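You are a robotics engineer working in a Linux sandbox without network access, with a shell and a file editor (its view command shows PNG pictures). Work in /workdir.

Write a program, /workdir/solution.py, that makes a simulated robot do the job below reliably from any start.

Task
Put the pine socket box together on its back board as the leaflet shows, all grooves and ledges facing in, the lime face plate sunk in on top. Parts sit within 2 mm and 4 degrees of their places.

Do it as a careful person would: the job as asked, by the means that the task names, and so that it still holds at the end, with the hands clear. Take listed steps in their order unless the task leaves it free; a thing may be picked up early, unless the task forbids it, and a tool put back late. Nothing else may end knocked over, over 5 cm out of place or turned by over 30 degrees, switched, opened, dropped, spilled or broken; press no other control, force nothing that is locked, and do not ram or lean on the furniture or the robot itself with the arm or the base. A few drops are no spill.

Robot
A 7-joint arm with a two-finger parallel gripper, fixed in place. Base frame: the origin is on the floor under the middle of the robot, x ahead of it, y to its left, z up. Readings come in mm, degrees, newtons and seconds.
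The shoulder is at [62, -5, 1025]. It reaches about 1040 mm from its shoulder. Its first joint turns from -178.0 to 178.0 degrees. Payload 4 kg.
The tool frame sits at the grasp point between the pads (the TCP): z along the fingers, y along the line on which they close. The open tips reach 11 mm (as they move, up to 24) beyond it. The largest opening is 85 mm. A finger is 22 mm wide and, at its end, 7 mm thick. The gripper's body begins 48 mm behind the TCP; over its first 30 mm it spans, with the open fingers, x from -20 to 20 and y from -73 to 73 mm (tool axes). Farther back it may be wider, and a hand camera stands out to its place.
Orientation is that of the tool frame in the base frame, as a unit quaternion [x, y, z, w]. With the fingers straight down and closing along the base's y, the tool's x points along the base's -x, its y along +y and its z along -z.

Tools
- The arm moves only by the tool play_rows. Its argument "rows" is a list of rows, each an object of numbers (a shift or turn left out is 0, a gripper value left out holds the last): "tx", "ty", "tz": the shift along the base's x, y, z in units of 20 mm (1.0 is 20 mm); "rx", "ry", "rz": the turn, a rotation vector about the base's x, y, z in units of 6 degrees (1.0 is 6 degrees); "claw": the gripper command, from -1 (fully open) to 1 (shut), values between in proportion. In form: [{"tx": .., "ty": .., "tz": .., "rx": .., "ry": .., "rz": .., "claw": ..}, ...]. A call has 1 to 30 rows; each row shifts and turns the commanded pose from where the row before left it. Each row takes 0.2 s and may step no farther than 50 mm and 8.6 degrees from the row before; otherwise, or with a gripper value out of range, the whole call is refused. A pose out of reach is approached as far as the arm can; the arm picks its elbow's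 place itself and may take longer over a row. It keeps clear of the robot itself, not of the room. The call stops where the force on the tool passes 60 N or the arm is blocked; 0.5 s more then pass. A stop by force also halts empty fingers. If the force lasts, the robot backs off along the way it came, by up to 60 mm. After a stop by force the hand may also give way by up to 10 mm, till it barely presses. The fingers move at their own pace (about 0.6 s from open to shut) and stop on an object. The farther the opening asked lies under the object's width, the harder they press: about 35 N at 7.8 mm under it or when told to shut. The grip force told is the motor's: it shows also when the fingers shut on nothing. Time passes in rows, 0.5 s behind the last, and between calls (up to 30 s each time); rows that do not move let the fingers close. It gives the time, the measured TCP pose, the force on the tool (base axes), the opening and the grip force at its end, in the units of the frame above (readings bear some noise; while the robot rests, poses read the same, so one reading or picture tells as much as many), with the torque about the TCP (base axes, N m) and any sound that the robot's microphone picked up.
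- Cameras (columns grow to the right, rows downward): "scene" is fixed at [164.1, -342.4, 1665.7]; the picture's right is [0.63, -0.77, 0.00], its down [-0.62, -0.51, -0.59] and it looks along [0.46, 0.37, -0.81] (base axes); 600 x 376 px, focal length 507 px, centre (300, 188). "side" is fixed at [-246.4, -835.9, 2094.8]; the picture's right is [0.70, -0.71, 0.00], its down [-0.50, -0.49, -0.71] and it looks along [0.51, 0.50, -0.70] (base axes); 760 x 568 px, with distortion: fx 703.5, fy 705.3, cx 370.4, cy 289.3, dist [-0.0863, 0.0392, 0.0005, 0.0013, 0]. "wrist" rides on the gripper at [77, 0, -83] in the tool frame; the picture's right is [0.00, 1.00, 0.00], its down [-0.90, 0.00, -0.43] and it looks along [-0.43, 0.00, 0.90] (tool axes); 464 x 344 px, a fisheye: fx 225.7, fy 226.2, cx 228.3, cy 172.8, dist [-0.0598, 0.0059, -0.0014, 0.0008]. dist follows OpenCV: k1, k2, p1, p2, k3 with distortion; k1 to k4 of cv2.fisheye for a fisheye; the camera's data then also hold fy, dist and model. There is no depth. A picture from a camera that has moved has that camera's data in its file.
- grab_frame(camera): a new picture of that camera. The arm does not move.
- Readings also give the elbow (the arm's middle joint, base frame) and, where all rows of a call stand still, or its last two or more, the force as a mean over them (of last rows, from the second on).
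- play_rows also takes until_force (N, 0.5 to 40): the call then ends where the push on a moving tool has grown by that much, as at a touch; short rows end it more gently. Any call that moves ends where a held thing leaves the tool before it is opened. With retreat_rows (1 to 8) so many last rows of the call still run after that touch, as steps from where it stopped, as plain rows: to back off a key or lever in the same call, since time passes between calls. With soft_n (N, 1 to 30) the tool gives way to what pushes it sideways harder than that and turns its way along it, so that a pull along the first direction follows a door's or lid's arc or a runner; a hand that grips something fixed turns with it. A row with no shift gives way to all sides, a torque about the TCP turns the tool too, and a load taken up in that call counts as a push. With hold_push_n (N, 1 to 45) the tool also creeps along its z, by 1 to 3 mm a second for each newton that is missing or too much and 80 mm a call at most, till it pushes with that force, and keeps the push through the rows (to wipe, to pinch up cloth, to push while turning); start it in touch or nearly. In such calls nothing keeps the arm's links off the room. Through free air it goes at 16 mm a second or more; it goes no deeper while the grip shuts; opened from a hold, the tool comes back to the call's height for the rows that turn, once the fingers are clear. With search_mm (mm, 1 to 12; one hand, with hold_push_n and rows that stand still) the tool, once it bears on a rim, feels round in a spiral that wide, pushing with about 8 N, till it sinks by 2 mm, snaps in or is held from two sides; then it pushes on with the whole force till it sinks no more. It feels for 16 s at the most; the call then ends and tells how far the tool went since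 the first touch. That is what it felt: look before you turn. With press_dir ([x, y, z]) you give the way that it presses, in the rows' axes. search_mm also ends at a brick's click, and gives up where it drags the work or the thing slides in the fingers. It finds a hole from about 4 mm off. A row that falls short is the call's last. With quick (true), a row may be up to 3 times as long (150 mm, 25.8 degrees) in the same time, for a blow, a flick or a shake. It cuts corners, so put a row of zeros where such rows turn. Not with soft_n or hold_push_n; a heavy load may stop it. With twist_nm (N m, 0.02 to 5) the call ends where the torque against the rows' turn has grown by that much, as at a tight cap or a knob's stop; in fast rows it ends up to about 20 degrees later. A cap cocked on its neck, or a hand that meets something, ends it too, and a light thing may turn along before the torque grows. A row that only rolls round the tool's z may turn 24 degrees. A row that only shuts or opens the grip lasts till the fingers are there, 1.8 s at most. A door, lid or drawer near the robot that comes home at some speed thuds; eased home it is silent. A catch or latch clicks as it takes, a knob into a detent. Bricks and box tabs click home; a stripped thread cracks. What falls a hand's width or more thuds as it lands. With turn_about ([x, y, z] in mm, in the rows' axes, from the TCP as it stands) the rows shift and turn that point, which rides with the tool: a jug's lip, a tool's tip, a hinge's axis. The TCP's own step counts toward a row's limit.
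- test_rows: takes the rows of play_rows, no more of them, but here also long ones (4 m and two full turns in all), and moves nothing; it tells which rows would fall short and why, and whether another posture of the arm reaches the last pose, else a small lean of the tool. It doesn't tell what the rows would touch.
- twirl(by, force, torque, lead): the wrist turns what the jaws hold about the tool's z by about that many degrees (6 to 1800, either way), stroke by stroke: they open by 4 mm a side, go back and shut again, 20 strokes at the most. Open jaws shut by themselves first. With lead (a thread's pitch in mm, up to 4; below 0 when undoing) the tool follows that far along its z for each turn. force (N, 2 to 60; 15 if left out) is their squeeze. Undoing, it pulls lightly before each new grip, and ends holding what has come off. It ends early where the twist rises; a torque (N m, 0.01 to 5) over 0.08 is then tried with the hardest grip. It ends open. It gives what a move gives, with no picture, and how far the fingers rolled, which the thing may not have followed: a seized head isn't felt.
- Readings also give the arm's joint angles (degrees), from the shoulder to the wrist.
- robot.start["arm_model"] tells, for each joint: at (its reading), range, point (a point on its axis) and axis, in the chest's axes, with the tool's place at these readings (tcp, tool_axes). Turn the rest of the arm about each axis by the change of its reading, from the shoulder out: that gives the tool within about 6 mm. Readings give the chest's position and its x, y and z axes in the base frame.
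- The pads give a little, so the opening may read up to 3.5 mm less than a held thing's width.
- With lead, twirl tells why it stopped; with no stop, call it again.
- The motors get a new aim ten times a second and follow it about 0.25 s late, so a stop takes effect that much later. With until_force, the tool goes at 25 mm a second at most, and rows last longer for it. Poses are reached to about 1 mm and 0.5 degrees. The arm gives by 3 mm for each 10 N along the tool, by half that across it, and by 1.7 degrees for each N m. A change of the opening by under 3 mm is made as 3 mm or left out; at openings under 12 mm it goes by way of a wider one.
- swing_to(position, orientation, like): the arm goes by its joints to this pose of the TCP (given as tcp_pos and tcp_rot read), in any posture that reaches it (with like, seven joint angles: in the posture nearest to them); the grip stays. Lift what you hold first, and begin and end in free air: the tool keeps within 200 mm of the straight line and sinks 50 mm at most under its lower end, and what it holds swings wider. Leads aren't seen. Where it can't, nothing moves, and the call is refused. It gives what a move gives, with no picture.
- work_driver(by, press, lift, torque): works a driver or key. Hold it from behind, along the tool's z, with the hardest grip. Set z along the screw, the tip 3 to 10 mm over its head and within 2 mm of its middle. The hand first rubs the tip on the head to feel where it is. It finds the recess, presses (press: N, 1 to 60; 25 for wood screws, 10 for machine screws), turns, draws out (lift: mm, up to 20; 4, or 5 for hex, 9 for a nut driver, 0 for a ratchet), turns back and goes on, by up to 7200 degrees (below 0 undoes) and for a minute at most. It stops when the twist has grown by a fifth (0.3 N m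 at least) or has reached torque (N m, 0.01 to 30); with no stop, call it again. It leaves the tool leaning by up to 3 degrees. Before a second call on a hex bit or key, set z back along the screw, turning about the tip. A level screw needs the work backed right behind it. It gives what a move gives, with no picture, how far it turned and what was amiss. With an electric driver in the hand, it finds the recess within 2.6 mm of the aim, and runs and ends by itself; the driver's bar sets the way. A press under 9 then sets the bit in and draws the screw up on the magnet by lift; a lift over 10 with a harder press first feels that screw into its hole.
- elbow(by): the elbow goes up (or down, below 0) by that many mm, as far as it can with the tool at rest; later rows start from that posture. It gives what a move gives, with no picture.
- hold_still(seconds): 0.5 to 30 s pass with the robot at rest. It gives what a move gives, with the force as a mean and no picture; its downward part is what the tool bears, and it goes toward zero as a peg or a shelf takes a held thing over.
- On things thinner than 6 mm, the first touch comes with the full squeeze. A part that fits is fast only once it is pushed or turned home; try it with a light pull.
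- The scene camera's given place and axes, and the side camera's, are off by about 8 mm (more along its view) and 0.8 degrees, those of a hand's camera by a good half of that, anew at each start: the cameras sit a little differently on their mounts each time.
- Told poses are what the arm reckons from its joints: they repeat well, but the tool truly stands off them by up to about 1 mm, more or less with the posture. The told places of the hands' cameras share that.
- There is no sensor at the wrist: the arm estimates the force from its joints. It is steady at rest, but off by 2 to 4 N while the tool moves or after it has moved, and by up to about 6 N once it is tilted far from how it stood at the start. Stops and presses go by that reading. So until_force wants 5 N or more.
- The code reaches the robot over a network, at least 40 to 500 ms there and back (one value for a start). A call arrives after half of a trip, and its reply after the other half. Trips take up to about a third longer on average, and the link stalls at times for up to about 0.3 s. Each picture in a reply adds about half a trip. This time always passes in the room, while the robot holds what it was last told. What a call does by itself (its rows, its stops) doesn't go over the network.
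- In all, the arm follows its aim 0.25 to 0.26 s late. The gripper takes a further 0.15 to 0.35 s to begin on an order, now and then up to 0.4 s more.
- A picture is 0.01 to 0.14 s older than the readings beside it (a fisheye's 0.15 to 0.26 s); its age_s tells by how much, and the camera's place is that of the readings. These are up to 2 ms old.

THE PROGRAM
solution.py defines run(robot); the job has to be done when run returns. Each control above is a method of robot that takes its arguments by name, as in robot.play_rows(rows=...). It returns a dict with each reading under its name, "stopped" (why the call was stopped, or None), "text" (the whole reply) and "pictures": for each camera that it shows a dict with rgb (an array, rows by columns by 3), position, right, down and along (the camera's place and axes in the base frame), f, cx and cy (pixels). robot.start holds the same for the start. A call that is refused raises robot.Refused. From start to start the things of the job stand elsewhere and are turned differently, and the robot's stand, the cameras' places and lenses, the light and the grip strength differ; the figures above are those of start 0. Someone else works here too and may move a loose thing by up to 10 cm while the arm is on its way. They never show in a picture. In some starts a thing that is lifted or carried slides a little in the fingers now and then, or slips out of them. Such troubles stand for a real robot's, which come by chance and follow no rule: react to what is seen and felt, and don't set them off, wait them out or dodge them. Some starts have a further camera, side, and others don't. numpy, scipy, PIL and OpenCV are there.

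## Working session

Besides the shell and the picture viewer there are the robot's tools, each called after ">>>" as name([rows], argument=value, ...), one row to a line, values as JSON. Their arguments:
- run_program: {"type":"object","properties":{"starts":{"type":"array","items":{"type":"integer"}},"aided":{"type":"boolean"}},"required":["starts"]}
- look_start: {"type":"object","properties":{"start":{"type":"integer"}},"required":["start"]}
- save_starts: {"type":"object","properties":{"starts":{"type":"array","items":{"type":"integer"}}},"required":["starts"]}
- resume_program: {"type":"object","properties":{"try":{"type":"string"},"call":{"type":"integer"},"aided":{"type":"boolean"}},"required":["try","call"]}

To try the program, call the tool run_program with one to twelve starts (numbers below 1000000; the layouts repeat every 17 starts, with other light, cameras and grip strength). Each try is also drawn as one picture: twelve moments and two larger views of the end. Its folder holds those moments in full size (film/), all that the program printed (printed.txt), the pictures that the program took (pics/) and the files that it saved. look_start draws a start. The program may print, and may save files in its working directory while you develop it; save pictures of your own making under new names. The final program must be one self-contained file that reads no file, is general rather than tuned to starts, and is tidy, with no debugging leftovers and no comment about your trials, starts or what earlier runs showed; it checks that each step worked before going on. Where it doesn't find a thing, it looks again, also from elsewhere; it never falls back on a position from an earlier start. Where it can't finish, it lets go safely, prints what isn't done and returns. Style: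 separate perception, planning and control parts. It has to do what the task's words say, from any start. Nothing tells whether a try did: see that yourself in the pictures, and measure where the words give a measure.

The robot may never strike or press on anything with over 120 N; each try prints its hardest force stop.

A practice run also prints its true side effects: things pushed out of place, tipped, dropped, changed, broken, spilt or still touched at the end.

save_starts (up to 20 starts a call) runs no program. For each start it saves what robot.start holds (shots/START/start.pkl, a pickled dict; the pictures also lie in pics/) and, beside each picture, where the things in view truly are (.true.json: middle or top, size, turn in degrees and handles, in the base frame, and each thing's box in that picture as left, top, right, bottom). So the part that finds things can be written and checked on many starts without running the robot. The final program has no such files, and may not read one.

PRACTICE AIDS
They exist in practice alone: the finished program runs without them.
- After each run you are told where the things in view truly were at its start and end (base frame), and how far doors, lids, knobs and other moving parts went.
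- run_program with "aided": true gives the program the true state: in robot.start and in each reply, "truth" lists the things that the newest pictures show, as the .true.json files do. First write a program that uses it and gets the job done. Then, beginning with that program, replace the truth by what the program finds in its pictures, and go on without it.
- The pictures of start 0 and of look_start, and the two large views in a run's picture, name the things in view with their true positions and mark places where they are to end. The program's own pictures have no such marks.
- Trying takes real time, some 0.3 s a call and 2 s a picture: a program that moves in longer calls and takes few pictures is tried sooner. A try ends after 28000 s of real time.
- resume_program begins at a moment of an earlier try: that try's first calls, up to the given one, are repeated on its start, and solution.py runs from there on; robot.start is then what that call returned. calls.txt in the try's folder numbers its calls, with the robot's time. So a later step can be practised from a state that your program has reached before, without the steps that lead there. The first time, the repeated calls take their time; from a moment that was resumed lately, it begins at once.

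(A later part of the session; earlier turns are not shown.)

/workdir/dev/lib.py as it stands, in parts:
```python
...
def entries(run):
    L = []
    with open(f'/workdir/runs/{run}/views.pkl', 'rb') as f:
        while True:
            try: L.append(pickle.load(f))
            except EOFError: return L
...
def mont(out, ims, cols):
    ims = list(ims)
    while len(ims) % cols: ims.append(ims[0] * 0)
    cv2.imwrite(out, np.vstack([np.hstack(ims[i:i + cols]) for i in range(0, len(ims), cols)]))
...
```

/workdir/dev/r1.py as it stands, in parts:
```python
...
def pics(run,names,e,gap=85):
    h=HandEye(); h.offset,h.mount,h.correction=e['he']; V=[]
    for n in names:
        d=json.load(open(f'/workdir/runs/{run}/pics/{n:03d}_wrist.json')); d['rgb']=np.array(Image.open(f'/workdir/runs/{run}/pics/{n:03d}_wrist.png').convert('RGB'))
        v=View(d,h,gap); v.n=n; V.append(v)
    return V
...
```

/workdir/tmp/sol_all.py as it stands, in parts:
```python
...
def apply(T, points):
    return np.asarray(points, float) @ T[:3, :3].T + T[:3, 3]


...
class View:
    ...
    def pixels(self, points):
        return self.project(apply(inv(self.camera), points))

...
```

```bash
cd /workdir; cat src/b_fit.py src/e_arm.py; cat dev/dbg.py dev/h1.py
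```

```text
# ======================================================================
# Perception: pictures, and fitting shapes to their edges
# ======================================================================

class HandEye:
    """Relates the hand camera's told pose to the tool.

    told pose = offset * tool * mount, and true pose = tool * mount * correction.
    """

    def __init__(self):
        self.pairs = []
        self.offset, self.mount, self.correction = np.eye(4), np.eye(4), np.eye(4)

    def solve(self):
        """Offset and mount from the recorded pairs of tool pose and told camera pose."""
        tools, cameras = (np.array(side) for side in zip(*self.pairs))
        design = np.vstack([np.c_[np.eye(3)[:, :2], T[:3, :3]] for T in tools] + [0.05 * np.eye(5)[:2]])
        values = np.linalg.lstsq(design, np.r_[(cameras - tools)[:, :3, 3].ravel(), 0, 0], rcond=None)[0]
        self.offset, self.mount = pose(*values[:2]), pose(*values[2:])
        self.mount[:3, :3] = Rotation.from_matrix((inv(tools) @ cameras)[:, :3, :3]).mean().as_matrix()


class View:
    """A picture from the hand camera, with its fisheye lens and its told pose."""

    def __init__(self, data, hand_eye, gap):
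        self.hand_eye, self.gap = hand_eye, gap
        self.image = np.asarray(data["rgb"], np.float32)
        self.told = pose(*data["position"])
        axes = np.column_stack([data["right"], data["down"], data["along"]])
        self.told[:3, :3] = Rotation.from_matrix(axes).as_matrix()
        self.focal = np.array([data["f"], data.get("fy", data["f"])])
        self.centre = np.array([data["cx"], data["cy"]])
        self.dist = np.r_[data.get("dist", ()), np.zeros(4)]

    @cached_property
    def classes(self):
        return colour_classes(self.image)

    @property
    def uncorrected(self):
        return inv(self.hand_eye.offset) @ self.told

    @property
    def camera(self):
        return self.uncorrected @ self.hand_eye.correction

    @property
    def tool(self):
        return self.uncorrected @ inv(self.hand_eye.mount)

    def project(self, points):
        """Pixels of points given in the camera's frame."""
        k, radius = self.dist, np.hypot(points[..., 0], points[..., 1]) + 1e-9
        angle = np.arctan2(radius, points[..., 2])
        a2 = angle * angle
        scale = angle * (1 + a2 * (k[0] + a2 * (k[1] + a2 * (k[2] + a2 * k[3])))) / radius
        return points[..., :2] * scale[..., None] * self.focal + self.centre

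    def pixels(self, points):
        return self.project(apply(inv(self.camera), points))

    def rays(self, pixels):
        """The directions, in the base frame, in which some pixels look."""
        xy, angles = (pixels - self.centre) / self.focal, np.linspace(0, 1.5, 300)
        radii = (self.project(np.c_[np.sin(angles), 0 * angles, np.cos(angles)]) - self.centre) / self.focal
        angle = np.interp(norm(xy, axis=1), radii[:, 0], angles)[:, None]
        return np.hstack([unit(xy) * np.sin(angle), np.cos(angle)]) @ self.camera[:3, :3].T

    def inside(self, pixels, margin=3):
        height, width = self.image.shape[:2]
        return (np.all((pixels > margin) & (pixels < [width - 1 - margin, height - 1 - margin]), -1)
                & (norm(pixels - self.centre, axis=-1) < 0.49 * width - margin))

    def unblocked(self, points, others=()):
        """Which points neither the hand nor the other things (shape, pose) hide."""
        eye = self.camera[:3, 3]
        blockers = [(finger_shadow(self.gap), self.tool)]
        blockers += [(grown(shape.boxes, 0.2), T) for shape, T in others]
        free = np.ones(len(points), bool)
        for boxes, T in blockers:
            free &= ~hidden_by(boxes, apply(inv(T), eye), apply(inv(T), points))
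        return free


def sample(image, pixels, interpolation=cv2.INTER_LINEAR):
    pixels = pixels.astype(np.float32)
    return cv2.remap(image, pixels[..., 0], pixels[..., 1], interpolation)


class EdgeProbes:
    """Colour gradients across a shape's edges where one view should show them."""

    STEP = 0.25

    def __init__(self, view, shape, T, others, reach):
        self.view = view
        to_camera = inv(view.camera) @ T
        points, directions = shape.outline(inv(to_camera)[:3, 3])
        pixels = view.project(apply(to_camera, points))
        tangents = view.project(apply(to_camera, points + directions)) - pixels
        keep = view.inside(pixels, 4) & (norm(tangents, axis=1) > 0.15) & view.unblocked(apply(T, points), others)
        self.points, self.pixels, tangents = points[keep], pixels[keep], unit(tangents[keep])
        self.normals = tangents[:, ::-1] * [1, -1]
        self.offsets = np.arange(-reach - 1, reach + 1.01, self.STEP)
        self.strength = np.zeros((len(self.points), len(self.offsets)))
        if keep.any():
            lines = self.pixels[:, None] + self.offsets[None, :, None] * self.normals[:, None]
            colours = sum(sample(view.image, lines + k * tangents[:, None], cv2.INTER_CUBIC) for k in (-1, 0, 1)) / 3
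            slope = ndimage.gaussian_filter1d(colours, 2, axis=1, order=1, mode="nearest") / self.STEP
            self.strength = norm(slope, axis=2) * view.inside(lines, 2)

    def moved(self, to_camera):
        """How far each edge point moves along its normal at another camera-from-part pose."""
        return ((self.view.project(apply(to_camera, self.points)) - self.pixels) * self.normals).sum(1)

    def nearest(self, reach):
        """Offset and strength of the likeliest edge on each probe."""
        g, rows = self.strength, np.arange(len(self.points))
        peak = np.zeros(g.shape, bool)
        peak[:, 3:-3] = (g[:, 3:-3] > g[:, 2:-4]) & (g[:, 3:-3] >= g[:, 4:-2])
        merit = peak * np.sqrt(g) * np.exp(-0.5 * (self.offsets / (0.8 * reach)) ** 2)
        best = np.clip(merit.argmax(1), 1, len(self.offsets) - 2)
        before, top, after = g[rows, best - 1], g[rows, best], g[rows, best + 1]
        fine = np.clip(0.5 * (before - after) / np.minimum(before - 2 * top + after, -1e-6), -1, 1)
        return self.offsets[best] + self.STEP * fine, top * (merit[rows, best] > 0)


@dataclass
class Fit:
    pose: np.ndarray
    support: float  # share of the expected edge points that the pictures show
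    count: int      # number of expected edge points


EDGE_FLOOR = 4.0


def adjust(probe, to_camera, sigma, reaches):
    """Robust Gauss-Newton on edge distances.

    probe(x, reach) makes the probes at the values x; to_camera(x, view) is the part's pose in that camera.
    sigma is how far each value may be from zero.
    """
    x = np.zeros(len(sigma))
    for reach in reaches:
        rows, misses, strengths = [], [], []
        for probes in probe(x, reach):
            offset, strength = probes.nearest(reach)
            steps = x + 0.01 * np.eye(len(x))
            rows.append(np.column_stack([probes.moved(to_camera(s, probes.view)) / 0.01 for s in steps]))
            misses.append(offset)
            strengths.append(strength)
        J, miss, strength = np.vstack(rows), np.concatenate(misses), np.concatenate(strengths)
        trust = np.minimum(strength / 20, 1) * (strength > EDGE_FLOOR) / 0.6 ** 2
        step = np.zeros(len(x))
        for _ in range(6):
            weight = trust / (1 + ((miss - J @ step) / max(0.35, reach / 4)) ** 2)
            normal = J.T @ (J * weight[:, None]) + np.diag(1 / np.square(sigma))
            step = np.linalg.solve(normal, J.T @ (weight * miss) - x / np.square(sigma))
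        x = x + step
    agree = np.exp(-0.5 * ((miss - J @ step) / 0.7) ** 2) * np.clip(strength / EDGE_FLOOR - 0.5, 0, 1)
    return x, (float(agree.mean()) if len(agree) else 0.0), len(agree)


def search_pose(shape, T, views, span, others=()):
    """The best match on a grid of poses within +-span (a twist in the part's frame) round T."""
    axes = np.flatnonzero(span)
    for shrink in (1.0, 0.3):
        moves = []
        for view in views:
            probes = EdgeProbes(view, shape, T, others, 0)
            moves.append(np.column_stack([probes.moved(inv(view.camera) @ T @ twist(0.01 * np.eye(6)[a])) / 0.01
                                          for a in axes]))
        if not sum(map(len, moves)):
            break
        extent = np.percentile(np.abs(np.vstack(moves)), 90, axis=0) * np.array(span)[axes] * shrink
        counts = np.clip(np.ceil(extent / 1.2), 1, 4 if len(axes) > 3 else 9).astype(int)
        grid = np.array(list(itertools.product(*[np.linspace(-1, 1, 2 * n + 1) for n in counts])))
        trials = grid * np.array(span)[axes] * shrink
        score = -0.03 * sum(map(len, moves)) * np.square(grid).mean(1)
        width = 1 + 2 * int(max(extent / counts) / 2 / EdgeProbes.STEP)
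        for view, J in zip(views, moves):
            reach = int(min(extent.sum(), 45)) + 2
            probes = EdgeProbes(view, shape, T, others, reach)
            merit = ndimage.maximum_filter1d(probes.strength / (probes.strength + 15), width, axis=1)
            index = np.rint((trials @ J.T - probes.offsets[0]) / EdgeProbes.STEP).astype(int)
            score += merit[np.arange(len(J)), np.clip(index, 0, len(probes.offsets) - 1)].sum(1)
        best = np.zeros(6)
        best[axes] = trials[score.argmax()]
        T = T @ twist(best)
    return T


def fit_pose(shape, T, views, sigma, others=(), span=None):
    """Fit a shape to the views, starting at T; sigma and span are twists in the part's frame."""
    start = T if span is None else search_pose(shape, T, views, span, others)
    x, support, count = adjust(
        lambda x, reach: [EdgeProbes(v, shape, start @ twist(x), others, reach) for v in views],
        lambda x, view: inv(view.camera) @ start @ twist(x), np.array(sigma, float), (3, 2, 1.5, 1.5))
    return Fit(start @ twist(x), support, count)


def calibrate(hand_eye, board, views, height_known):
    """Refine the hand camera's mount and the board's pose together from views at several turns of the hand.

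    The board is first fitted in each view alone; how these fits differ gives a first value of the camera's shift.
    """
    hand_eye.solve()
    sigma = np.array([20, 20, 0.02 if height_known else 20, 0.02, 0.02, 5, 5, 5, 7, 0.8, 0.8, 0.8])
    fits = [fit_pose(BOARD, board, [view], (6, 6, 6, 1, 1, 2), span=(16, 16, 8, 0, 0, 2)) for view in views]
    weights = np.repeat([fit.support ** 6 for fit in fits], 3)
    design = np.vstack([np.c_[np.eye(3), -view.camera[:3, :3]] for view in views]) * weights[:, None]
    seen = np.concatenate([(fit.pose - board)[:3, 3] for fit in fits]) * weights
    shifts = np.linalg.solve(design.T @ design + np.diag(1 / np.square(sigma[[0, 1, 2, 6, 7, 8]])), design.T @ seen)
    board = shifted(board, *shifts[:3]) @ pose(yaw=np.median([yaw_of(inv(board) @ fit.pose) for fit in fits]))
    before = hand_eye.correction @ pose(*shifts[3:])

    def probe(x, reach):
        hand_eye.correction = before @ twist(x[6:])
        return [EdgeProbes(v, BOARD, board @ twist(x[:6]), (), reach) for v in views]

    x, support, count = adjust(
        probe, lambda x, view: inv(view.uncorrected @ before @ twist(x[6:])) @ board @ twist(x[:6]),
        sigma, (6, 4, 3, 2, 2, 1.5, 1.5))
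    hand_eye.correction = before @ twist(x[6:])
    return Fit(board @ twist(x[:6]), support, count)


# ======================================================================
# Control: the arm
# ======================================================================

SURVEY_HEIGHT = 1060.0


class Setback(Exception):
    """A step went wrong; it can be tried again."""


class Stuck(Exception):
    """The job can't be finished."""


class Arm:
    """Moves the tool. Its aim is the pose at which the tool should come to rest after the last order."""

    def __init__(self, robot, planner):
        self.robot, self.planner = robot, planner
        self.reading = robot.start
        self.aim, self.rests = self.pose, 0
        self.hand_eye = HandEye()
        self.hand_eye.pairs.append((self.pose, View(robot.start["pictures"]["wrist"], self.hand_eye, self.gap).told))
        self.hand_eye.solve()

    @property
    def pose(self):
        T = pose(*self.reading["tcp_pos"])
        T[:3, :3] = Rotation.from_quat(self.reading["tcp_rot"]).as_matrix()
        return T

    @property
    def gap(self):
        return self.reading["finger_gap"]

    def rest(self, seconds):
        """Let the tool settle in free air. What it misses its aim by is averaged over the rests at one place."""
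        self.reading = self.robot.hold_still(seconds=seconds)
        self.rests = min(self.rests + 1, 4)
        self.aim = between(self.aim, self.pose, 1 / self.rests)

    def view(self):
        """A picture from the hand camera."""
        self.rest(1.0)
        view = View(self.robot.grab_frame(camera="wrist")["pictures"]["wrist"], self.hand_eye, self.gap)
        self.hand_eye.pairs.append((self.pose, view.told))
        return view

    def play(self, path, gap=None, **options):
        """Run through the poses of a path. Returns why the arm stopped early, or None."""
        for first in range(0, len(path), 30):
            poses = [self.aim] + path[first:first + 30]
            steps = [np.r_[(b - a)[:3, 3] / 20, untwist(b @ inv(a))[3:] / 6] for a, b in zip(poses, poses[1:])]
            rows = [dict(zip(("tx", "ty", "tz", "rx", "ry", "rz"), map(float, step))) for step in steps]
            if gap is not None:
                rows[0]["claw"] = float(np.clip(1 - gap / 42.5, -1, 1))
            self.reading = self.robot.play_rows(rows=rows, **options)
            self.aim = poses[-1]
            if norm(np.sum(steps, 0)) > 3:
                self.rests = 0
            stop = self.reading["stopped"] or ("out of reach" if "out of reach" in self.reading["text"] else None)
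            if stop and "on the row's line" in stop:
                line = [between(a, b, t) for a, b in zip(poses, poses[1:]) for t in np.linspace(0, 1, 12)]
                self.aim = min(line, key=lambda T: norm(untwist(inv(T) @ self.pose)))
            elif stop or "hold_push_n" in options:
                self.aim, self.rests = self.pose, 0
            if stop:
                return stop
        return None

    def travel(self, path, gap=None):
        """Run through a path in free air. The elbow wanders aside as the hand turns, so it is raised on the way."""
        for part in np.array_split(np.arange(len(path)), len(path) // 15 + 1):
            stop = self.play([path[k] for k in part], gap)
            if stop:
                return stop
            if norm(self.reading["elbow"] - self.planner.shoulder - self.planner.elbow(self.pose)) > 55:
                self.reading, self.rests = self.robot.elbow(by=150), 0
        return None

    def move(self, goal, step=20.0, **options):
        """Go straight to the goal."""
        return self.play(self.planner.path(self.aim, goal, step), **options)

    def rise(self, height, step=8.0):
        return self.move(self.planner.pulled_in(shifted(self.aim, z=height)), step)

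    def home_in(self, goal):
        """Come down to a goal in free air, with a rest just before it."""
        self.move(shifted(goal, z=1.5), step=3.0)
        self.rest(0.5)
        self.move(goal)

    def ease(self):
        """Stop bearing down on what the tool has met."""
        self.move(at_height(self.aim, self.pose[2, 3] + 0.3))

    def grip(self, gap):
        self.play([self.aim], gap)

    @property
    def turned_over(self):
        """Whether the upper arm or the wrist is bent the other way than the planner reckons with."""
        return min(self.reading["joint angles"][1], self.reading["joint angles"][5]) < 0

    def get_ready(self):
        """Open the hand and rise; bring the elbow up and the last joint to the middle of its range."""
        self.move(at_height(self.aim, SURVEY_HEIGHT), gap=85)
        start, turn = self.aim, -self.reading["joint angles"][6]
        count = int(abs(turn) / 8) + 1
        self.travel([start @ pose(yaw=-turn * (k + 1) / count) for k in range(count)])
        self.right_itself()

    def right_itself(self):
        """If the arm is turned over, go high up near the robot and swing into the usual posture there."""
        bearing = np.degrees(np.arctan2(*self.planner.wrist(self.aim)[1::-1]))
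        for radius in (380, 340, 440):
            if not self.turned_over:
                return
            self.rise(SURVEY_HEIGHT - self.aim[2, 3], step=30)
            goal = pose(*self.planner.base, 0, bearing) @ tool_down(radius, 0, SURVEY_HEIGHT + 40, 180)
            self.travel(self.planner.path(self.aim, goal, 30))
            with suppress(self.robot.Refused):
                self.reading = self.robot.swing_to(position=goal[:3, 3].tolist(),
                                                   orientation=Rotation.from_matrix(goal[:3, :3]).as_quat().tolist(),
                                                   like=[float(bearing), 10, 0, 90, 0, 80, 0])
                self.aim, self.rests = self.pose, 0


import pickle as _pk, time as _time, traceback as _tb
import warnings; warnings.filterwarnings("ignore", message="Gimbal")
np.set_printoptions(precision=2, suppress=True, linewidth=200)
_OUT = open("log.txt", "w", buffering=1)
_Q = open('q.txt', 'w', buffering=1)
def log(*a): print(*a, file=_OUT)
def P4(T): return np.r_[T[:3, 3], Rotation.from_matrix(T[:3, :3]).as_euler('ZYX', degrees=True)]
_S = dict(n=0, tag='', truth=None, job=None, calls=0, known={}, t=0)
CHAOS, SPARE, LIMIT, _T0 = {}, True, 1500, _time.time()
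class _Spy:
    def __init__(s, r): s._r = r; s.start = r.start; s.Refused = r.Refused
    def __getattr__(s, k):
        f = getattr(s._r, k)
        def g(**kw):
            job = _S['job']
            if _time.time() - _T0 > LIMIT: raise Exception('dev time limit')
            if k == 'play_rows' and job.held is not None and CHAOS.get(job.held.kind.name) and job.arm.gap > 3 and 'until_force' not in kw and 'claw' not in kw['rows'][0] \
                    and _S.setdefault('drops', {}).get(job.held.kind.name, 0) < CHAOS[job.held.kind.name][1] and not _S.get('spare', {}).get(id(job.held)) \
                    and sum(r_['tz'] for r_ in kw['rows']) < 0.3 + 3 * (len(kw['rows']) > 5) and _RNG.random() < CHAOS[job.held.kind.name][0] * (len(kw['rows']) + 2) / 10:
                n = _RNG.integers(len(kw['rows']) + 1); gap = job.arm.gap; _S['drops'][job.held.kind.name] = _S['drops'].get(job.held.kind.name, 0) + 1
                _S.setdefault('spare', {})[id(job.held)] = SPARE
                if n: f(rows=kw['rows'][:n])
                f(rows=[dict(claw=1 - (gap + 6) / 42.5)]); r = f(rows=[dict(claw=1.0)]); r['stopped'] = 'the held thing left the tool'; _S['calls'] += 2 + (n > 0); _S['last'] = r
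                log(f"!! CHAOS {job.held.kind.name} in {_S['tag']} gap {r['finger_gap']}"); return r
            r = f(**kw); _S['calls'] += 1; _S['last'] = r; _S['t'] = r.get('time_s', _S['t'])
            if k in ('play_rows','elbow','swing_to'): print(_S['calls'], k, _S['tag'], np.round(r['joint angles']), np.round(r['elbow']), np.round(r['tcp_pos']), file=_Q)
            if k == 'elbow': _S['elbows'] = _S.get('elbows', 0) + 1
            if 'joint angles' in r: _S['q3'] = max(_S.get('q3', 0), abs(r['joint angles'][2]))
            if k == 'play_rows':
                extra = [l for l in r['text'].split('\n')[9:] if not l.startswith(('chest', 'joints', 'stopped in', 'elbow')) and l.strip()]
                opt = {a: b for a, b in kw.items() if a != 'rows'}
                if r['stopped'] or extra or opt: log(f"    #{_S['calls']} t={r['time_s']:.0f} {len(kw['rows'])} {opt} p={np.array(r['tcp_pos'])} F={np.array(r['wrist_force'])} gap={r['finger_gap']} {(r['stopped'] or '')[:110]}", str(extra)[:260] if extra else '')
            return r
        return g
_view0 = Arm.view
def _view(self):
    v = _view0(self); r = _S['last']; data = r["pictures"]["wrist"]; h = self.hand_eye
    v.n = _S['n']; _S['n'] += 1; tr = r.get('truth'); tr = tr['things'] if isinstance(tr, dict) else tr
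    _S['truth'] = tr; sc = _S['job'].scene
    with open('views.pkl', 'ab') as f:
        _pk.dump(dict(n=v.n, name=_S['tag'], pic=data, gap=self.gap, tool=self.pose, he=(h.offset, h.mount, h.correction), truth=tr, call=_S['calls'],
                      board=sc.board and sc.board.pose, things=[(t.kind.name, t.pose, t.seat, t is _S['job'].held) for t in sc.things], leaflet=sc.leaflet), f)
    cv2.imwrite(f"v{v.n:03d}_{_S['tag']}.jpg", data['rgb'][:, :, ::-1])
    return v
Arm.view = _view
def _true(thing):
    name = {'face plate': 'lime face plate'}.get(thing.kind.name, thing.kind.name)
    c = [t for t in _S['truth'] or [] if t['name'] == name]
    if not c: return ''
    t = min(c, key=lambda t: norm(np.array(t['centre']) - thing.pose[:3, 3]))
    return f"| true-mine {np.array(t['centre']) - thing.pose[:3, 3]} yaw {wrap(t['yaw'] - (90 if name == 'end piece' else 0) - yaw_of(thing.pose)):.1f} tilt {t.get('tilt')}"
def _wrap(cls, name, before=None, after=None, tag=True):
    f = getattr(cls, name, None)
    if f is None: return
    def g(self, *a, **k):
        old = _S['tag']
        if tag: _S['tag'] = name
        b = before(self, *a, **k) if before else None
        try: r = f(self, *a, **k)
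        finally: _S['tag'] = old
        if after: after(self, r, b, *a, **k)
        return r
    setattr(cls, name, g)
_fit0 = fit_pose
_FITS = []
def fit_pose(*a, **k):
    f = _fit0(*a, **k); _FITS.append(f); return f
_ft0 = find_things
def find_things(kind, rest, views, *a):
    r = _ft0(kind, rest, views, *a)
    if r: log(f'    find {kind.name} z{rest[2,3]:.0f} v{views[-1].n}x{len(views)}', ' '.join(f'{s:.2f}@{P4(T)[[0,1,3]].round(1)}' for s, T in r[:3]))
    return r
_job0 = Job.__init__
def _job(self, robot): global _RNG; _RNG = np.random.default_rng(int(abs(sum(robot.start['joint angles'])) * 10)); _S['job'] = self; _job0(self, _Spy(robot))
Job.__init__ = _job
_wrap(Job, 'survey', after=lambda s, r, b: log('survey', P4(s.scene.board.pose), untwist(s.arm.hand_eye.correction), [(t.kind.name, P4(t.pose)[[0, 1, 3]].round()) for t in s.scene.things if t.kind is not DOWELS]))
_wrap(Job, 'mount', before=lambda s, k: log(f"MOUNT {k.name} #{_S['calls']} t={_S['t']:.0f} q={np.round(s.arm.reading['joint angles'])}"))
_wrap(Job, 'spot', before=lambda s, t, *a: t.pose, after=lambda s, r, b, t, *a: log(f'  spot {t.kind.name} {r} moved {P4(inv(b) @ t.pose)[[0,1,2,3]]}', _true(t)), tag=False)
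_wrap(Job, 'seek', before=lambda s, t: log(f"  SEEK {t.kind.name} #{_S['calls']} v{_S['n']}"), after=lambda s, r, b, t: log('  FOUND', P4(t.pose), _true(t)))
_ff0 = find_fallen
def find_fallen(kind, views, others, point, radius, sockets):
    r = _ff0(kind, views, others, point, radius, sockets)
    with open('hunts.pkl', 'ab') as f: _pk.dump(dict(kind=kind.name, ns=[v.n for v in views], others=[(s.name, s.boxes, T) for s, T in others], point=point, sockets=sockets, result=r), f)
    log(f'    hunt {kind.name} v{views[0].n}x{len(views)} {r[0]:.2f}', r[1] is not None and P4(r[1]), r[1] is not None and _true(Thing(kind, r[1]))); return r
_wrap(Job, 'press_home', before=lambda s, t, seat: log('  PRESS', P4(inv(s.scene.board.pose @ t.kind.seats[seat]) @ t.pose)))
MOVES = {}
def _move(s, thing, goal):
    t = thing.carrier or thing; n = t.kind.name
    if _RNG.random() < MOVES.get(n, 0) and not _S.setdefault('moved', {}).get(n) and not s.scene.propped(t) or (n == 'face plate' and _RNG.random() < MOVES.get(n, 0)):
        for _ in range(200):
            T = shifted(t.pose @ pose(yaw=_RNG.uniform(-25, 25)), *apply(pose(yaw=_RNG.uniform(0, 360)), (_RNG.uniform(40, 100), 0, 0)))
            old = t.pose; t.put(T)
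            if (n == 'face plate' or Solids([(t.kind.shape.hull, T)]).gap_to(s.scene.solids([t])) > 15) and np.all(abs(apply(inv(s.scene.table[1]) @ T, t.kind.shape.corners))[:, :2] < s.scene.table[0].high[:2]) and norm(T[:2, 3] - s.planner.base) < 660:
                _S['moved'][n] = 1; log('!! CHAOS move', n, P4(old), P4(T)); return
            t.put(old)
TOPPLE = {}
def _topple(s, kind):
    if not TOPPLE.get(kind.name): return
    TOPPLE[kind.name] -= 1; opts = []
    for t in s.scene.loose(kind):
        for side in (1, -1):
            for yaw in (0, 180):
                T = tool_down(*apply(t.pose, (0, side * 20, 0))[:2], s.scene.level + 54, yaw_of(t.pose) + yaw)
                E = shifted(T, *(-side * 36 * t.pose[:3, 1]))
                if np.isfinite(s.planner.station_cost(T, 0, 50, s.scene.obstacles()) + s.planner.strain(E)): opts.append((t, T, E))
    if not opts: return
    t, T, E = opts[_RNG.integers(len(opts))]; log('!! CHAOS topple', kind.name, P4(t.pose))
    s.go(shifted(T, z=50), gap=0); s.arm.move(T, step=8); s.arm.move(E, step=4); s.arm.rise(60); t.lost = True
_wrap(Job, 'mount', before=_topple)
_wrap(Job, 'drag', before=lambda s, t: log('  DRAG', P4(t.pose)), after=lambda s, r, b, t: log('  DRAGGED to', P4(t.pose)))
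_wrap(Arm, 'right_itself', before=lambda s: s.turned_over and log('  RIGHTING', np.round(s.reading['joint angles'])), tag=False)
_wrap(Job, 'inspect'); _wrap(Job, 'approach', before=_move); _wrap(Job, 'insert'); _wrap(Job, 'set_down', before=lambda s, T: log('  SETDOWN', P4(T)))
_wrap(Job, 'pick', before=lambda s, p: log(f"  pick #{_S['calls']} cost {p.cost:.1f} w{p.grip.width:.0f}/{p.grip.opening:.0f} low {p.grip.low} final {p.final} at {P4(p.pick @ pose(pitch=180))}"))
_wrap(Job, 'measure_hold', before=lambda s, v, **k: (s.held.local, len(_FITS)), after=lambda s, r, b, v, **k: log(f'  hold v{v.n}', ' '.join(f'{untwist(v.tool[:3,:3].T.shape and inv(b[0]) @ inv(v.tool) @ f.pose)} {f.support:.2f}/{f.count}' for f in _FITS[b[1]:][-2:]), _true(s.held)), tag=False)
_wrap(Job, 'track_box', before=lambda s, *a, **k: s.scene.board.pose, after=lambda s, r, b, *a, **k: log(f'  box {P4(inv(b) @ s.scene.board.pose)[:4]} {_FITS[-1].support:.2f}/{_FITS[-1].count}'), tag=False)
_wrap(Arm, 'home_in', after=lambda s, r, b, g: log('  home_in err', untwist(s.pose @ inv(g))[3:], (s.pose - g)[:3, 3]), tag=False)
_wrap(Job, 'release', before=lambda s: log('  release', P4(inv(s.scene.board.pose) @ s.held.pose), np.array(s.arm.reading['wrist_force'])))
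_wrap(Job, 'review', after=lambda s, r, b, t: s.scene.lost() and log('!! UNSEATED', [t.kind.name for t in s.scene.lost()]))
_wrap(Job, 'gauge'); _wrap(Job, 'felt_at', before=lambda s, z: log(f'  felt {z - s.held.pose[2, 3]:.2f}'), tag=False)
_wrap(Job, 'still_there', after=lambda s, r, b, t, v: _FITS[-1].count and log(f'  still {t.kind.name} {r} {_FITS[-1].support:.2f}/{_FITS[-1].count}'), tag=False)
_wrap(Job, 'in_seat', before=lambda s, t, v: len(_FITS), after=lambda s, r, b, t, v: log(f'  seated {r} v{v[-1].n} {untwist(inv(t.pose) @ _FITS[b].pose)}', ' '.join(f'{f.support:.2f}/{f.count}' for f in _FITS[b:]), _true(t)), tag=False)
_wrap(Job, 'enter_straight', after=lambda s, r, b, g: log('  lower', r, P4(inv(g) @ s.held.pose)), tag=False)
_wrap(Job, 'enter_tilted', after=lambda s, r, b, g: log('  lower', r, P4(inv(g) @ s.held.pose)), tag=False)
_wrap(Job, 'free_hand', before=lambda s: log(f"  RECOVER #{_S['calls']} held {s.held and s.held.kind.name} gap {s.arm.gap}", s.held and P4(inv(s.scene.board.pose) @ s.held.pose)))
_wrap(Job, 'feel_board', before=lambda s: s.scene.board.pose[2, 3], after=lambda s, r, b: log(f'  FELT {r:.2f} seen {b:.2f}'))
_wrap(Job, 'lower', after=lambda s, r, b, g, *a, **k: log('  down', round(r, 1), P4(inv(g) @ s.held.pose)), tag=False)
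for _E in (Setback, Stuck):
    def _init(self, *a, _n=_E.__name__): Exception.__init__(self, *a); log(f"!! {_n} #{_S['calls']} v{_S['n']} t={_S['t']:.0f}", *a)
    _E.__init__ = _init
_run0 = run
def run(robot):
    t0 = _time.time()
    try: _run0(robot)
    except Exception: log('!! EXC', _tb.format_exc()); print('EXC')
    log(f"END calls {_S['calls']} views {_S['n']} t={_S['t']:.0f} real {_time.time()-t0:.0f} cpu {_time.process_time():.0f} elb {_S.get('elbows')} q3 {_S.get('q3'):.0f}")
from lib import *
import time
K={k.name:k for k in (BLOCKS,DOWELS,SIDES,ENDS,PLATES)}
def setup(run,ns):
    E=entries(run); V=[]
    for n in ns:
        e=E[n]; h=HandEye(); h.offset,h.mount,h.correction=e['he']; v=View(e['pic'],h,e['gap']); v.n=n; v.name=e['name']; v.truth=e['truth']; V.append(v)
    return E,V
if __name__=='__main__':
  for run,ns,idx,pt in (('017_start53',(33,34,35),None,(664,80)),('017_start53',(39,40,41),None,(754,84))):
    E,V=setup(run,ns); e=E[ns[-1]]; b=e['board']; level=b[2,3]-15
    th=[(K[t[0]].shape,t[1]) for t in e['things'] if not (t[0]=='dowel' and t[1][2,3]>775)]
    others=th+[(BOARD,b),(JIG,b),(Shape('table',[[-218,218,-474,474,-60,0]]),pose(b[0,3]-4,b[1,3]+110,level))]+[(LEAFLET,T) for T in e['leaflet']]
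    t0=time.time(); H=Hunt(DOWELS,V,others); t1=time.time(); P=H.proposals(np.r_[pt,level],130,5); t2=time.time()
    print(t1-t0,t2-t1)
    for T in P: print(P4(T),H.scores(T[None],0),H.scores(T[None],1))
    print([t['centre'] for t in e['truth'] if t['name']=='dowel'])
    m,T=find_fallen(DOWELS,V,others,np.r_[pt,level],130,[b@s for s in DOWELS.seats]); print(m,T is not None and P4(T))
    if ns[0]==33: ims=[np.dstack([(1-N.open.mean(2))*200,N.edges.max(2)*255,N.edges.max(2)*255]).astype(np.uint8).repeat(2,0).repeat(2,1) for N in H.novelties]+[v.image.astype(np.uint8)[:,:,::-1] for v in V]
  mont('../tmp/a.png',ims,3)
```

```bash
cd /workdir; cat src/c_find.py | sed -n 1,214p; cd dev; time python3 r1.py
```

```text
# ======================================================================
# Perception: finding things on the table by colour and outline
# ======================================================================

GREEN, TAN, RED, LIME, WHITE, ANY = range(6)
WORKSPACE = (150, -900), (1150, 900)


def ramp(value, zero, one):
    return np.clip((value - zero) / (one - zero), 0, 1)


def colour_classes(image):
    """How much each pixel looks like the table, pale wood, red wood, the face plate and paper.

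    The table's green serves as the white balance.
    """
    logs = np.log(image + 5)
    red, blue = logs[..., 0] - logs[..., 1], logs[..., 2] - logs[..., 1]
    table = (red < -0.14) & (blue < -0.03) & (blue > -0.42) & (image[..., 1] > 30)
    level = 100.0
    if table.mean() > 0.02:
        red, blue = red - np.median(red[table]) - 0.26, blue - np.median(blue[table]) - 0.14
        level = np.median(image[..., 1][table])
    green = ramp(red, -0.07, -0.15) * ramp(blue, 0.0, -0.05) * ramp(blue, -0.55, -0.4)
    return np.dstack([
        green,
        ramp(red, -0.02, 0.08) * ramp(red, 0.42, 0.32) * ramp(blue, -0.08, -0.16),
        ramp(red, 0.24, 0.36),
        ramp(blue, -0.4, -0.6) * ramp(red, 0.1, 0.0),
        ramp(abs(red), 0.16, 0.1) * ramp(abs(blue + 0.04), 0.16, 0.1) * ramp(image[..., 1] / level, 1.3, 1.6),
        1 - green,
    ]).astype(np.float32)


class Overview:
    """Bird's-eye maps of the colour classes, made from several views."""

    def __init__(self, views, low, high, cell=2.0, others=()):
        self.views, self.cell, self.others = views, cell, others
        self.grid = np.dstack(np.meshgrid(*(np.arange(a, b, cell) for a, b in zip(low, high))))

    def layer(self, z):
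        """On a level plane: the mean classes, the most green that any view shows, and the number of views."""
        points = np.dstack([self.grid, np.full(self.grid.shape[:2], z)])
        coarse = points[1::3, 1::3]
        total, green, count = 0.0, 0.0, 0
        for view in self.views:
            pixels = view.pixels(points)
            free = view.unblocked(coarse.reshape(-1, 3), self.others).reshape(coarse.shape[:2])
            free = cv2.resize(free.astype(np.uint8), points.shape[1::-1], interpolation=cv2.INTER_NEAREST)
            seen = view.inside(pixels) & (free > 0)
            classes = sample(view.classes, pixels) * seen[..., None]
            total, green, count = total + classes, np.maximum(green, classes[..., GREEN]), count + seen
        return total / np.maximum(count, 1)[..., None], green, count

    def matches(self, heights, colour, inside, around, yaws):
        """Yields (score, pose), best first, where a stencil has the colour inside it and bare table around it.

        inside and around are masks at 1 mm a pixel, about their middle. The thing fills all the given heights.
        """
        classes, greens, counts = zip(*(self.layer(z) for z in heights))
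        seen = (np.min(counts, 0) > 0).astype(np.float32)
        filled = np.prod([0.7 * c[..., colour] + 0.3 * c[..., ANY] for c in classes], 0) ** (2 / len(heights))
        bare = 0.2 + 0.8 * np.max(greens, 0)
        side = 2 * int(norm(inside.shape) / self.cell / 2) + 1
        best, best_yaw = np.zeros(bare.shape), np.zeros(bare.shape)
        for yaw in yaws:
            turn = cv2.getRotationMatrix2D(tuple((np.array(inside.shape[::-1]) - 1) / 2), -yaw, 1 / self.cell)
            turn[:, 2] += (side - np.array(inside.shape[::-1])) / 2
            score = 1.0
            for layer, mask in ((filled, inside), (bare, around)):
                kernel = cv2.warpAffine(cv2.blur(mask.astype(np.float32), (2, 2)), turn, (side, side))
                total, share = (cv2.filter2D(values.astype(np.float32), -1, kernel / kernel.sum(),
                                             borderType=cv2.BORDER_CONSTANT) for values in (layer * seen, seen))
                score = score * total / np.maximum(0.9 * share + 0.1, 0.6)
            best_yaw[score > best] = yaw
            best = np.maximum(best, score)
        while best.max() > 0.15:
            cell = np.unravel_index(best.argmax(), best.shape)
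            T = pose(*self.grid[cell], heights[0], best_yaw[cell])
            yield best[cell], T
            local = (self.grid - self.grid[cell]) @ T[:2, :2]
            best[np.all(abs(local) < np.array(inside.shape[::-1]) / 2, 2)] = 0


def stencil(boxes, margin):
    """Masks of the boxes' footprint and of a band that runs round it at the margin."""
    half = np.ceil(np.abs(boxes).max(0)[[1, 3]] + margin + 6)
    x, y = np.meshgrid(*(np.arange(-h, h + 1) for h in half))
    inside = np.any([(x >= b[0]) & (x <= b[1]) & (y >= b[2]) & (y <= b[3]) for b in boxes], 0)
    distance = ndimage.distance_transform_edt(~inside)
    return inside, (distance > margin) & (distance <= margin + 5)


def table_height(views):
    """The height at which the views agree best on where the green top is."""
    overview = Overview(views, *WORKSPACE, 8.0)

    def agreement(z):
        classes, _, seen = overview.layer(z)
        green = classes[..., GREEN] * (seen > 1)
        return np.square(green).sum() / (green.sum() + 1)

    rough = max(np.arange(600.0, 881.0, 20.0), key=agreement)
    return max(rough + np.arange(-15.0, 16.0, 5.0), key=agreement)


def find_table(views, z):
    """The green top as (shape, pose), or None; its x runs away from the robot."""
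    overview = Overview(views, *WORKSPACE, 4.0)
    green = ndimage.binary_opening(overview.layer(z)[0][..., GREEN] > 0.3, iterations=3)
    labels, count = ndimage.label(ndimage.binary_dilation(green, iterations=9))
    if not count:
        return None
    cells = overview.grid[green & (labels == 1 + np.bincount(labels.ravel())[1:].argmax())]
    middle, _, yaw = cv2.minAreaRect(cells.astype(np.float32))
    T = pose(*middle, z, (yaw + 45) % 90 - 45)
    x, y = abs((cells - middle) @ T[:2, :2]).max(0)
    return Shape("table", [[-x, x, -y, y, -60, 0]]), T


def find_board(overview, z):
    """The pose of the board in its jig, on a table of about that height, or None."""
    for score, T in itertools.islice(overview.matches([z], ANY, *stencil(JIG.boxes, 3), range(0, 180, 2)), 1):
        T = search_pose(BOARD, shifted(T, z=5), overview.views, (8, 8, 14, 0, 0, 2))
        if score > 0.6:
            return fit_pose(BOARD, T, overview.views, (5, 5, 8, 0.05, 0.05, 3)).pose
    return None


def find_leaflet(overview, z):
    """The poses of the leaflet's face and of its back, from the foot of the white face; none if there is none."""
    x, y = np.meshgrid(np.arange(-230, 231), np.arange(-20, 21))
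    paper = (abs(x) < 208) & (y > 2) & (y < 14)
    table = (abs(x) < 225) & (y < -4) & (y > -14) | (abs(x) > 216) & (abs(y) < 10)
    for score, foot in itertools.islice(overview.matches([z], WHITE, paper, table, range(0, 360, 2)), 1):
        if score > 0.5:
            half = pose(z=LEAFLET.high[2])
            face = fit_pose(LEAFLET, foot @ pose(roll=-LEAFLET_LEAN) @ half, overview.views,
                            (5, 3, 0.3, 0.02, 0.02, 0.02), span=(8, 0, 0, 0, 0, 0)).pose
            return [face, face @ half @ pose(roll=2 * LEAFLET_LEAN) @ inv(half)]
    return []


def clearest(views, shape, T, others, count):
    """The views that show most of a thing, and from nearest."""
    points = apply(T, shape.filling)

    def worth(view):
        share = (view.inside(view.pixels(points)) & view.unblocked(points, others)).mean()
        return share / norm(view.camera[:3, 3] - T[:3, 3])

    return sorted(views, key=worth, reverse=True)[:count]


def likeness(kind, fit, views, others):
    """From 0 to 1: how well the outline and the colour in the views bear out a thing of this kind."""
    points, shares = apply(fit.pose, kind.shape.filling), []
    for view in views:
        pixels = view.pixels(points)
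        seen = view.inside(pixels) & view.unblocked(points, others)
        shares.append(sample(view.classes, pixels[None])[0, seen, kind.colour])
    shares = np.concatenate(shares)
    if len(shares) < 0.25 * len(points) or fit.count < 12:
        return 0.0
    return fit.support * min(1.0, shares.mean() / 0.7)


def fit_lying(kind, T, views, others, span=5.0):
    """Fit a thing near T. If it lies level, it can only shift sideways and turn about the vertical."""
    turn = np.degrees(span / max(kind.shape.high))
    if face_of(T) is None:
        return fit_pose(kind.shape, T, views, (3, 3, 3, 3, 3, 3), others, span=(span, span, span, 0, 0, 0))
    upward = np.round(abs(T[2, :3]))
    fit = fit_pose(kind.shape, T, views, np.r_[np.where(upward, 0.3, 4), np.where(upward, 5, 0.02)], others,
                   np.r_[span * (1 - upward), turn * upward])
    return Fit(at_height(fit.pose, T[2, 3]), fit.support, fit.count)


def best_fit(kind, T, views, others, turns=(), span=5.0):
    """(likeness, pose) of a thing near T, which may also be shifted along its length or turned by one of turns."""
    def trial(start, reach):
        fit = fit_lying(kind, start, views, others, reach)
        return likeness(kind, fit, views, others), fit.pose

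    best = trial(T, span)
    shifts = [pose(x) for x in (-24, -12, 12, 24)] if kind.shape is SIDE and abs(T[2, 0]) < 0.7 else []
    for moves, reach, lead in ((turns, 2.0, 0.0), (shifts, 6.5, 0.02), (turns if shifts else (), 2.0, 0.0)):
        rival = max((trial(best[1] @ move, reach) for move in moves), key=lambda match: match[0], default=best)
        best = rival if rival[0] > best[0] + lead else best
    return best


def find_things(kind, rest, views, region, others, count, turns=()):
    """(likeness, pose) of things of a kind, best first, apart from each other and from the other things.

    rest is the pose in which such a thing would lie over the origin.
    """
    boxes = turned(kind.shape.boxes, rest)
    top, bottom = boxes[:, 5].max(), boxes[:, 4].min()
    overview = Overview(views, *region, others=others)
    yaws = np.arange(0, 180, np.clip(200 / boxes[:, :4].max(), 2, 10))
    proposals = overview.matches([top - 1, (top + 3 * bottom) / 4], kind.colour, *stencil(boxes, 2.5), yaws)
    found = []
    for _, T in itertools.islice(proposals, count + 2):
        T = at_height(T, 0) @ rest
        found.append(best_fit(kind, T, clearest(views, kind.shape, T, others, 4), others, turns, 7.0))
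    taken, kept = [(shape.hull, T) for shape, T in others if shape not in (PLATE_REST, JIG)], []
    for score, T in sorted(found, key=lambda match: -match[0]):
        if Solids([(kind.shape.hull, T)]).gap_to(Solids(taken)) > -3:
            taken.append((kind.shape.hull, T))
            kept.append((score, T))
    return kept
approach [('dowel block', array([450.2,  16.7, 745. ,  87.7,   0. ,  -0. ])), ('dowel', array([447.8, -43.2, 758. ,  87.7,   0. ,  -0. ])), ('dowel', array([449.4,  -3.3, 758. ,  87.7,   0. ,  -0. ])), ('dowel', array([451. ,  36.7, 758. ,  87.7,   0. ,  -0. ])), ('dowel', array([452.6,  76.7, 758. ,  87.7,   0. ,  -0. ]))]
    [447. -42. 759. -68. -16.   4.] tilt 16 sup 0.70 like 0.70 score 0.54 gap -7.4
    [447. -42. 759.  17.  -6. -15.] tilt 16 sup 0.71 like 0.71 score 0.51 gap -7.4
0.5437125654741234 [447.58 -42.54 762.34  87.73   0.75   0.99] 1.239527844669708
    [ 447.  -42.  758. -162.    7.   15.] tilt 16 sup 0.69 like 0.69 score 0.50 gap -7.7
    [447. -42. 758.  87.  11. -12.] tilt 16 sup 0.69 like 0.69 score 0.51 gap -7.8
0.43064540970512116 [447.75 -42.97 763.27  87.69  -1.5    0.87] 1.7305699677712187
real	0m54.044s
user	0m54.064s
sys	0m0.951s
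```

```bash
cd /workdir; ls runs/036_start137 | head; cat runs/036_start137/printed.txt; sed -n 88,116p runs/036_start137/calls.txt | cut -c1-220; cat dev/lib.py | head -60; cat dev/br.sh
```

```text
calls.txt
film
film.png
pics
printed.txt
solution.py
Trying again: the dowel has left the fingers.
Not finished: the dowel was not found again. Not mounted: 4 x dowel, 2 x long side, 2 x end piece, 1 x face plate.
88 215.8 s play_rows
89 217.6 s hold_still
90 217.9 s grab_frame
91 221.6 s play_rows
92 223.3 s elbow
93 225.0 s hold_still
94 225.3 s grab_frame
95 228.9 s play_rows
96 232.1 s play_rows
97 233.7 s elbow
98 235.5 s hold_still
99 235.7 s grab_frame
100 246.9 s play_rows
101 248.6 s hold_still
102 248.9 s grab_frame
103 252.9 s play_rows
104 254.7 s hold_still
105 255.0 s grab_frame
106 257.8 s play_rows
107 259.2 s elbow
108 261.0 s hold_still
109 261.2 s grab_frame
110 265.2 s play_rows
111 268.8 s play_rows
112 270.3 s elbow
113 272.1 s hold_still
114 272.4 s grab_frame
115 292.1 s play_rows
116 294.9 s play_rows
import sys, pickle, glob
_src = ''.join(open(f).read() for f in sorted(glob.glob('/workdir/src/*.py')))
open('/workdir/tmp/sol_all.py', 'w').write(_src)
sys.path.insert(0, '/workdir/tmp')
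from sol_all import *
import warnings; warnings.filterwarnings("ignore", message="Gimbal")
np.set_printoptions(precision=2, suppress=True, linewidth=200)
def P4(T): return np.r_[T[:3, 3], Rotation.from_matrix(T[:3, :3]).as_euler('ZYX', degrees=True)]
def entries(run):
    L = []
    with open(f'/workdir/runs/{run}/views.pkl', 'rb') as f:
        while True:
            try: L.append(pickle.load(f))
            except EOFError: return L
def load(run, last=True):
    L = entries(run); h = HandEye(); h.offset, h.mount, h.correction = L[-1]['he']; V = []
    for e in L:
        v = View(e['pic'], h, e['gap']); v.name = e['name']; v.n = e['n']; v.truth = e['truth']; v.read = e['tool']; V.append(v)
    return V
def overlay(v, items, S=2, col=None):
    im = cv2.resize(v.image.astype(np.uint8)[:, :, ::-1], None, fx=S, fy=S, interpolation=cv2.INTER_CUBIC)
    for k, (shape, T) in enumerate(items):
        p = EdgeProbes(v, shape, T, [o for j, o in enumerate(items) if j != k], 0)
        for u in p.pixels: cv2.circle(im, tuple(((u + .5) * S - .5).round().astype(int)), 1, col or [(255, 255, 0), (255, 0, 255), (0, 255, 255), (255, 0, 0)][k % 4], -1)
    cv2.putText(im, f'{getattr(v,"n","")} {getattr(v,"name","")}', (5, 20), 0, .6, (0, 255, 255), 2)
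    return im
def mont(out, ims, cols):
    ims = list(ims)
    while len(ims) % cols: ims.append(ims[0] * 0)
    cv2.imwrite(out, np.vstack([np.hstack(ims[i:i + cols]) for i in range(0, len(ims), cols)]))
def topview(sc, extra=(), S=0.6):
    im=np.full((int(600*S),int(1200*S),3),255,np.uint8)
    def px(p): return np.c_[(600-p[:,1])*S,(980-p[:,0])*S].astype(np.int32)
    items=[(sc.table[0],sc.table[1],(0,150,0))]+[(s,T,(0,0,0)) for s,T in sc.bodies()]+[(s,T,(0,0,255)) for s,T in extra]
    for s,T,c in items: cv2.polylines(im,[cv2.convexHull(px(apply(T,s.corners)))],True,c,1)
    return im
cd /workdir; date; for f in runs/$1*/log.txt; do echo == $f $(grep -c 'lower False' $f) $(grep -h FELT $f) $(tail -1 $f); grep -E '^!!|SEEK|FOUND|PRESS|DRAG|seated False|still .* False' $f | cut -c1-150; done
```

```bash
cd /workdir; cat runs/036_start128/printed.txt; grep -n "grab_frame" runs/036_start128/calls.txt | sed -n 50,110p | cut -c1-160
```

```text
277:277 587.7 s grab_frame
280:280 592.6 s grab_frame
283:283 598.1 s grab_frame
286:286 603.4 s grab_frame
290:290 611.1 s grab_frame
294:294 618.1 s grab_frame
298:298 625.6 s grab_frame
301:301 631.5 s grab_frame
304:304 653.5 s grab_frame
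308:308 660.8 s grab_frame
312:312 671.8 s grab_frame
315:315 676.0 s grab_frame
325:325 690.5 s grab_frame
328:328 694.9 s grab_frame
331:331 699.1 s grab_frame
347:347 732.2 s grab_frame
350:350 737.2 s grab_frame
353:353 742.8 s grab_frame
356:356 747.9 s grab_frame
360:360 755.4 s grab_frame
363:363 760.9 s grab_frame
367:367 768.0 s grab_frame
370:370 773.9 s grab_frame
373:373 794.9 s grab_frame
376:376 799.9 s grab_frame
379:379 805.3 s grab_frame
382:382 810.2 s grab_frame
385:385 841.6 s grab_frame
388:388 847.5 s grab_frame
392:392 858.7 s grab_frame
395:395 862.9 s grab_frame
405:405 877.1 s grab_frame
408:408 881.5 s grab_frame
411:411 885.8 s grab_frame
423:423 909.1 s grab_frame
426:426 914.1 s grab_frame
429:429 921.1 s grab_frame
432:432 927.7 s grab_frame
442:442 944.3 s grab_frame
446:446 953.0 s grab_frame
449:449 957.3 s grab_frame
459:459 975.1 s grab_frame
469:469 992.9 s grab_frame
482:482 1018.8 s grab_frame
485:485 1023.7 s grab_frame
489:489 1031.9 s grab_frame
492:492 1037.4 s grab_frame
495:495 1044.0 s grab_frame
499:499 1050.9 s grab_frame
502:502 1058.4 s grab_frame
505:505 1063.2 s grab_frame
515:515 1077.2 s grab_frame
519:519 1085.5 s grab_frame
522:522 1089.8 s grab_frame
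532:532 1107.7 s grab_frame
542:542 1125.3 s grab_frame
554:554 1150.4 s grab_frame
557:557 1155.3 s grab_frame
562:562 1166.5 s grab_frame
565:565 1170.9 s grab_frame
575:575 1185.4 s grab_frame
```

```bash
cd /workdir; ls runs/036_start128/pics | grep wrist.png | tr '\n' ' ' | sed 's/_wrist.png//g'; cat > dev/r2.py <<'E'
from r1 import *
E=entries('037_start128')
for e in E:
    if e['name'] in('review',): print(e['n'],e['name'],[(t[0][:4],t[2]) for t in e['things'] if t[2] is not None])
E
cd dev; python3 r2.py
```

```text
000 010 014 017 021 025 031 035 043 048 052 056 074 078 083 086 090 095 098 113 117 130 134 137 140 155 158 171 175 178 181 198 201 215 219 222 225 240 243 256 260 264 268 272 275 281 284 294 298 301 318 321 324 327 331 336 340 343 347 351 355 358 369 372 375 392 395 398 401 405 408 413 416 419 422 426 429 432 435 440 443 453 456 459 472 475 478 481 492 496 499 509 520 533 536 540 543 547 551 554 557 567 571 574 585 595 607 610 616 619 629 633 636 648 651 655 658 668 673 676 689 692 20 review [('dowe', 0)]
21 review [('dowe', 0)]
26 review [('dowe', 0), ('dowe', 1)]
27 review [('dowe', 0), ('dowe', 1)]
32 review [('dowe', 0), ('dowe', 1), ('dowe', 2)]
33 review [('dowe', 0), ('dowe', 1), ('dowe', 2)]
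38 review [('dowe', 0), ('dowe', 1), ('dowe', 2), ('dowe', 3)]
39 review [('dowe', 0), ('dowe', 1), ('dowe', 2), ('dowe', 3)]
49 review [('dowe', 0), ('dowe', 1), ('dowe', 2), ('dowe', 3), ('long', 1)]
50 review [('dowe', 0), ('dowe', 1), ('dowe', 2), ('dowe', 3), ('long', 1)]
56 review [('dowe', 0), ('dowe', 1), ('dowe', 2), ('dowe', 3), ('long', 1), ('long', 0)]
57 review [('dowe', 0), ('dowe', 1), ('dowe', 2), ('dowe', 3), ('long', 1), ('long', 0)]
67 review [('dowe', 0), ('dowe', 1), ('dowe', 2), ('dowe', 3), ('long', 1), ('long', 0), ('end ', 1)]
68 review [('dowe', 0), ('dowe', 1), ('dowe', 2), ('dowe', 3), ('long', 1), ('long', 0), ('end ', 1)]
74 review [('dowe', 0), ('dowe', 1), ('dowe', 2), ('dowe', 3), ('long', 1), ('long', 0), ('end ', 0), ('end ', 1)]
75 review [('dowe', 0), ('dowe', 1), ('dowe', 2), ('dowe', 3), ('long', 1), ('long', 0), ('end ', 0), ('end ', 1)]
81 review [('dowe', 0), ('dowe', 1), ('dowe', 2), ('dowe', 3), ('face', 0), ('long', 1), ('long', 0), ('end ', 0), ('end ', 1)]
82 review [('dowe', 0), ('dowe', 1), ('dowe', 2), ('dowe', 3), ('face', 0), ('long', 1), ('long', 0), ('end ', 0), ('end ', 1)]
```

```bash
cd /workdir/dev; cat > r2.py <<'E'
from r1 import *
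E=entries('037_start128'); e=E[49]; b=e['board']
ims=[]
for names in ((318,321,324,327),(392,395,398,401),(472,475,478,481)):
    V=pics('036_start128',names,e,24)
    for v in V:
        u=v.pixels(apply(b,(0,20,20))).astype(int); im=cv2.copyMakeBorder(v.image.astype(np.uint8),150,150,150,150,0)
        ims.append(cv2.resize(im[u[1]+150-120:u[1]+150+120,u[0]:u[0]+300,::-1],None,fx=1.6,fy=1.6,interpolation=cv2.INTER_CUBIC))
mont('../tmp/a.png',ims,4)
E
python3 r2.py
```

```text
(no output)
```

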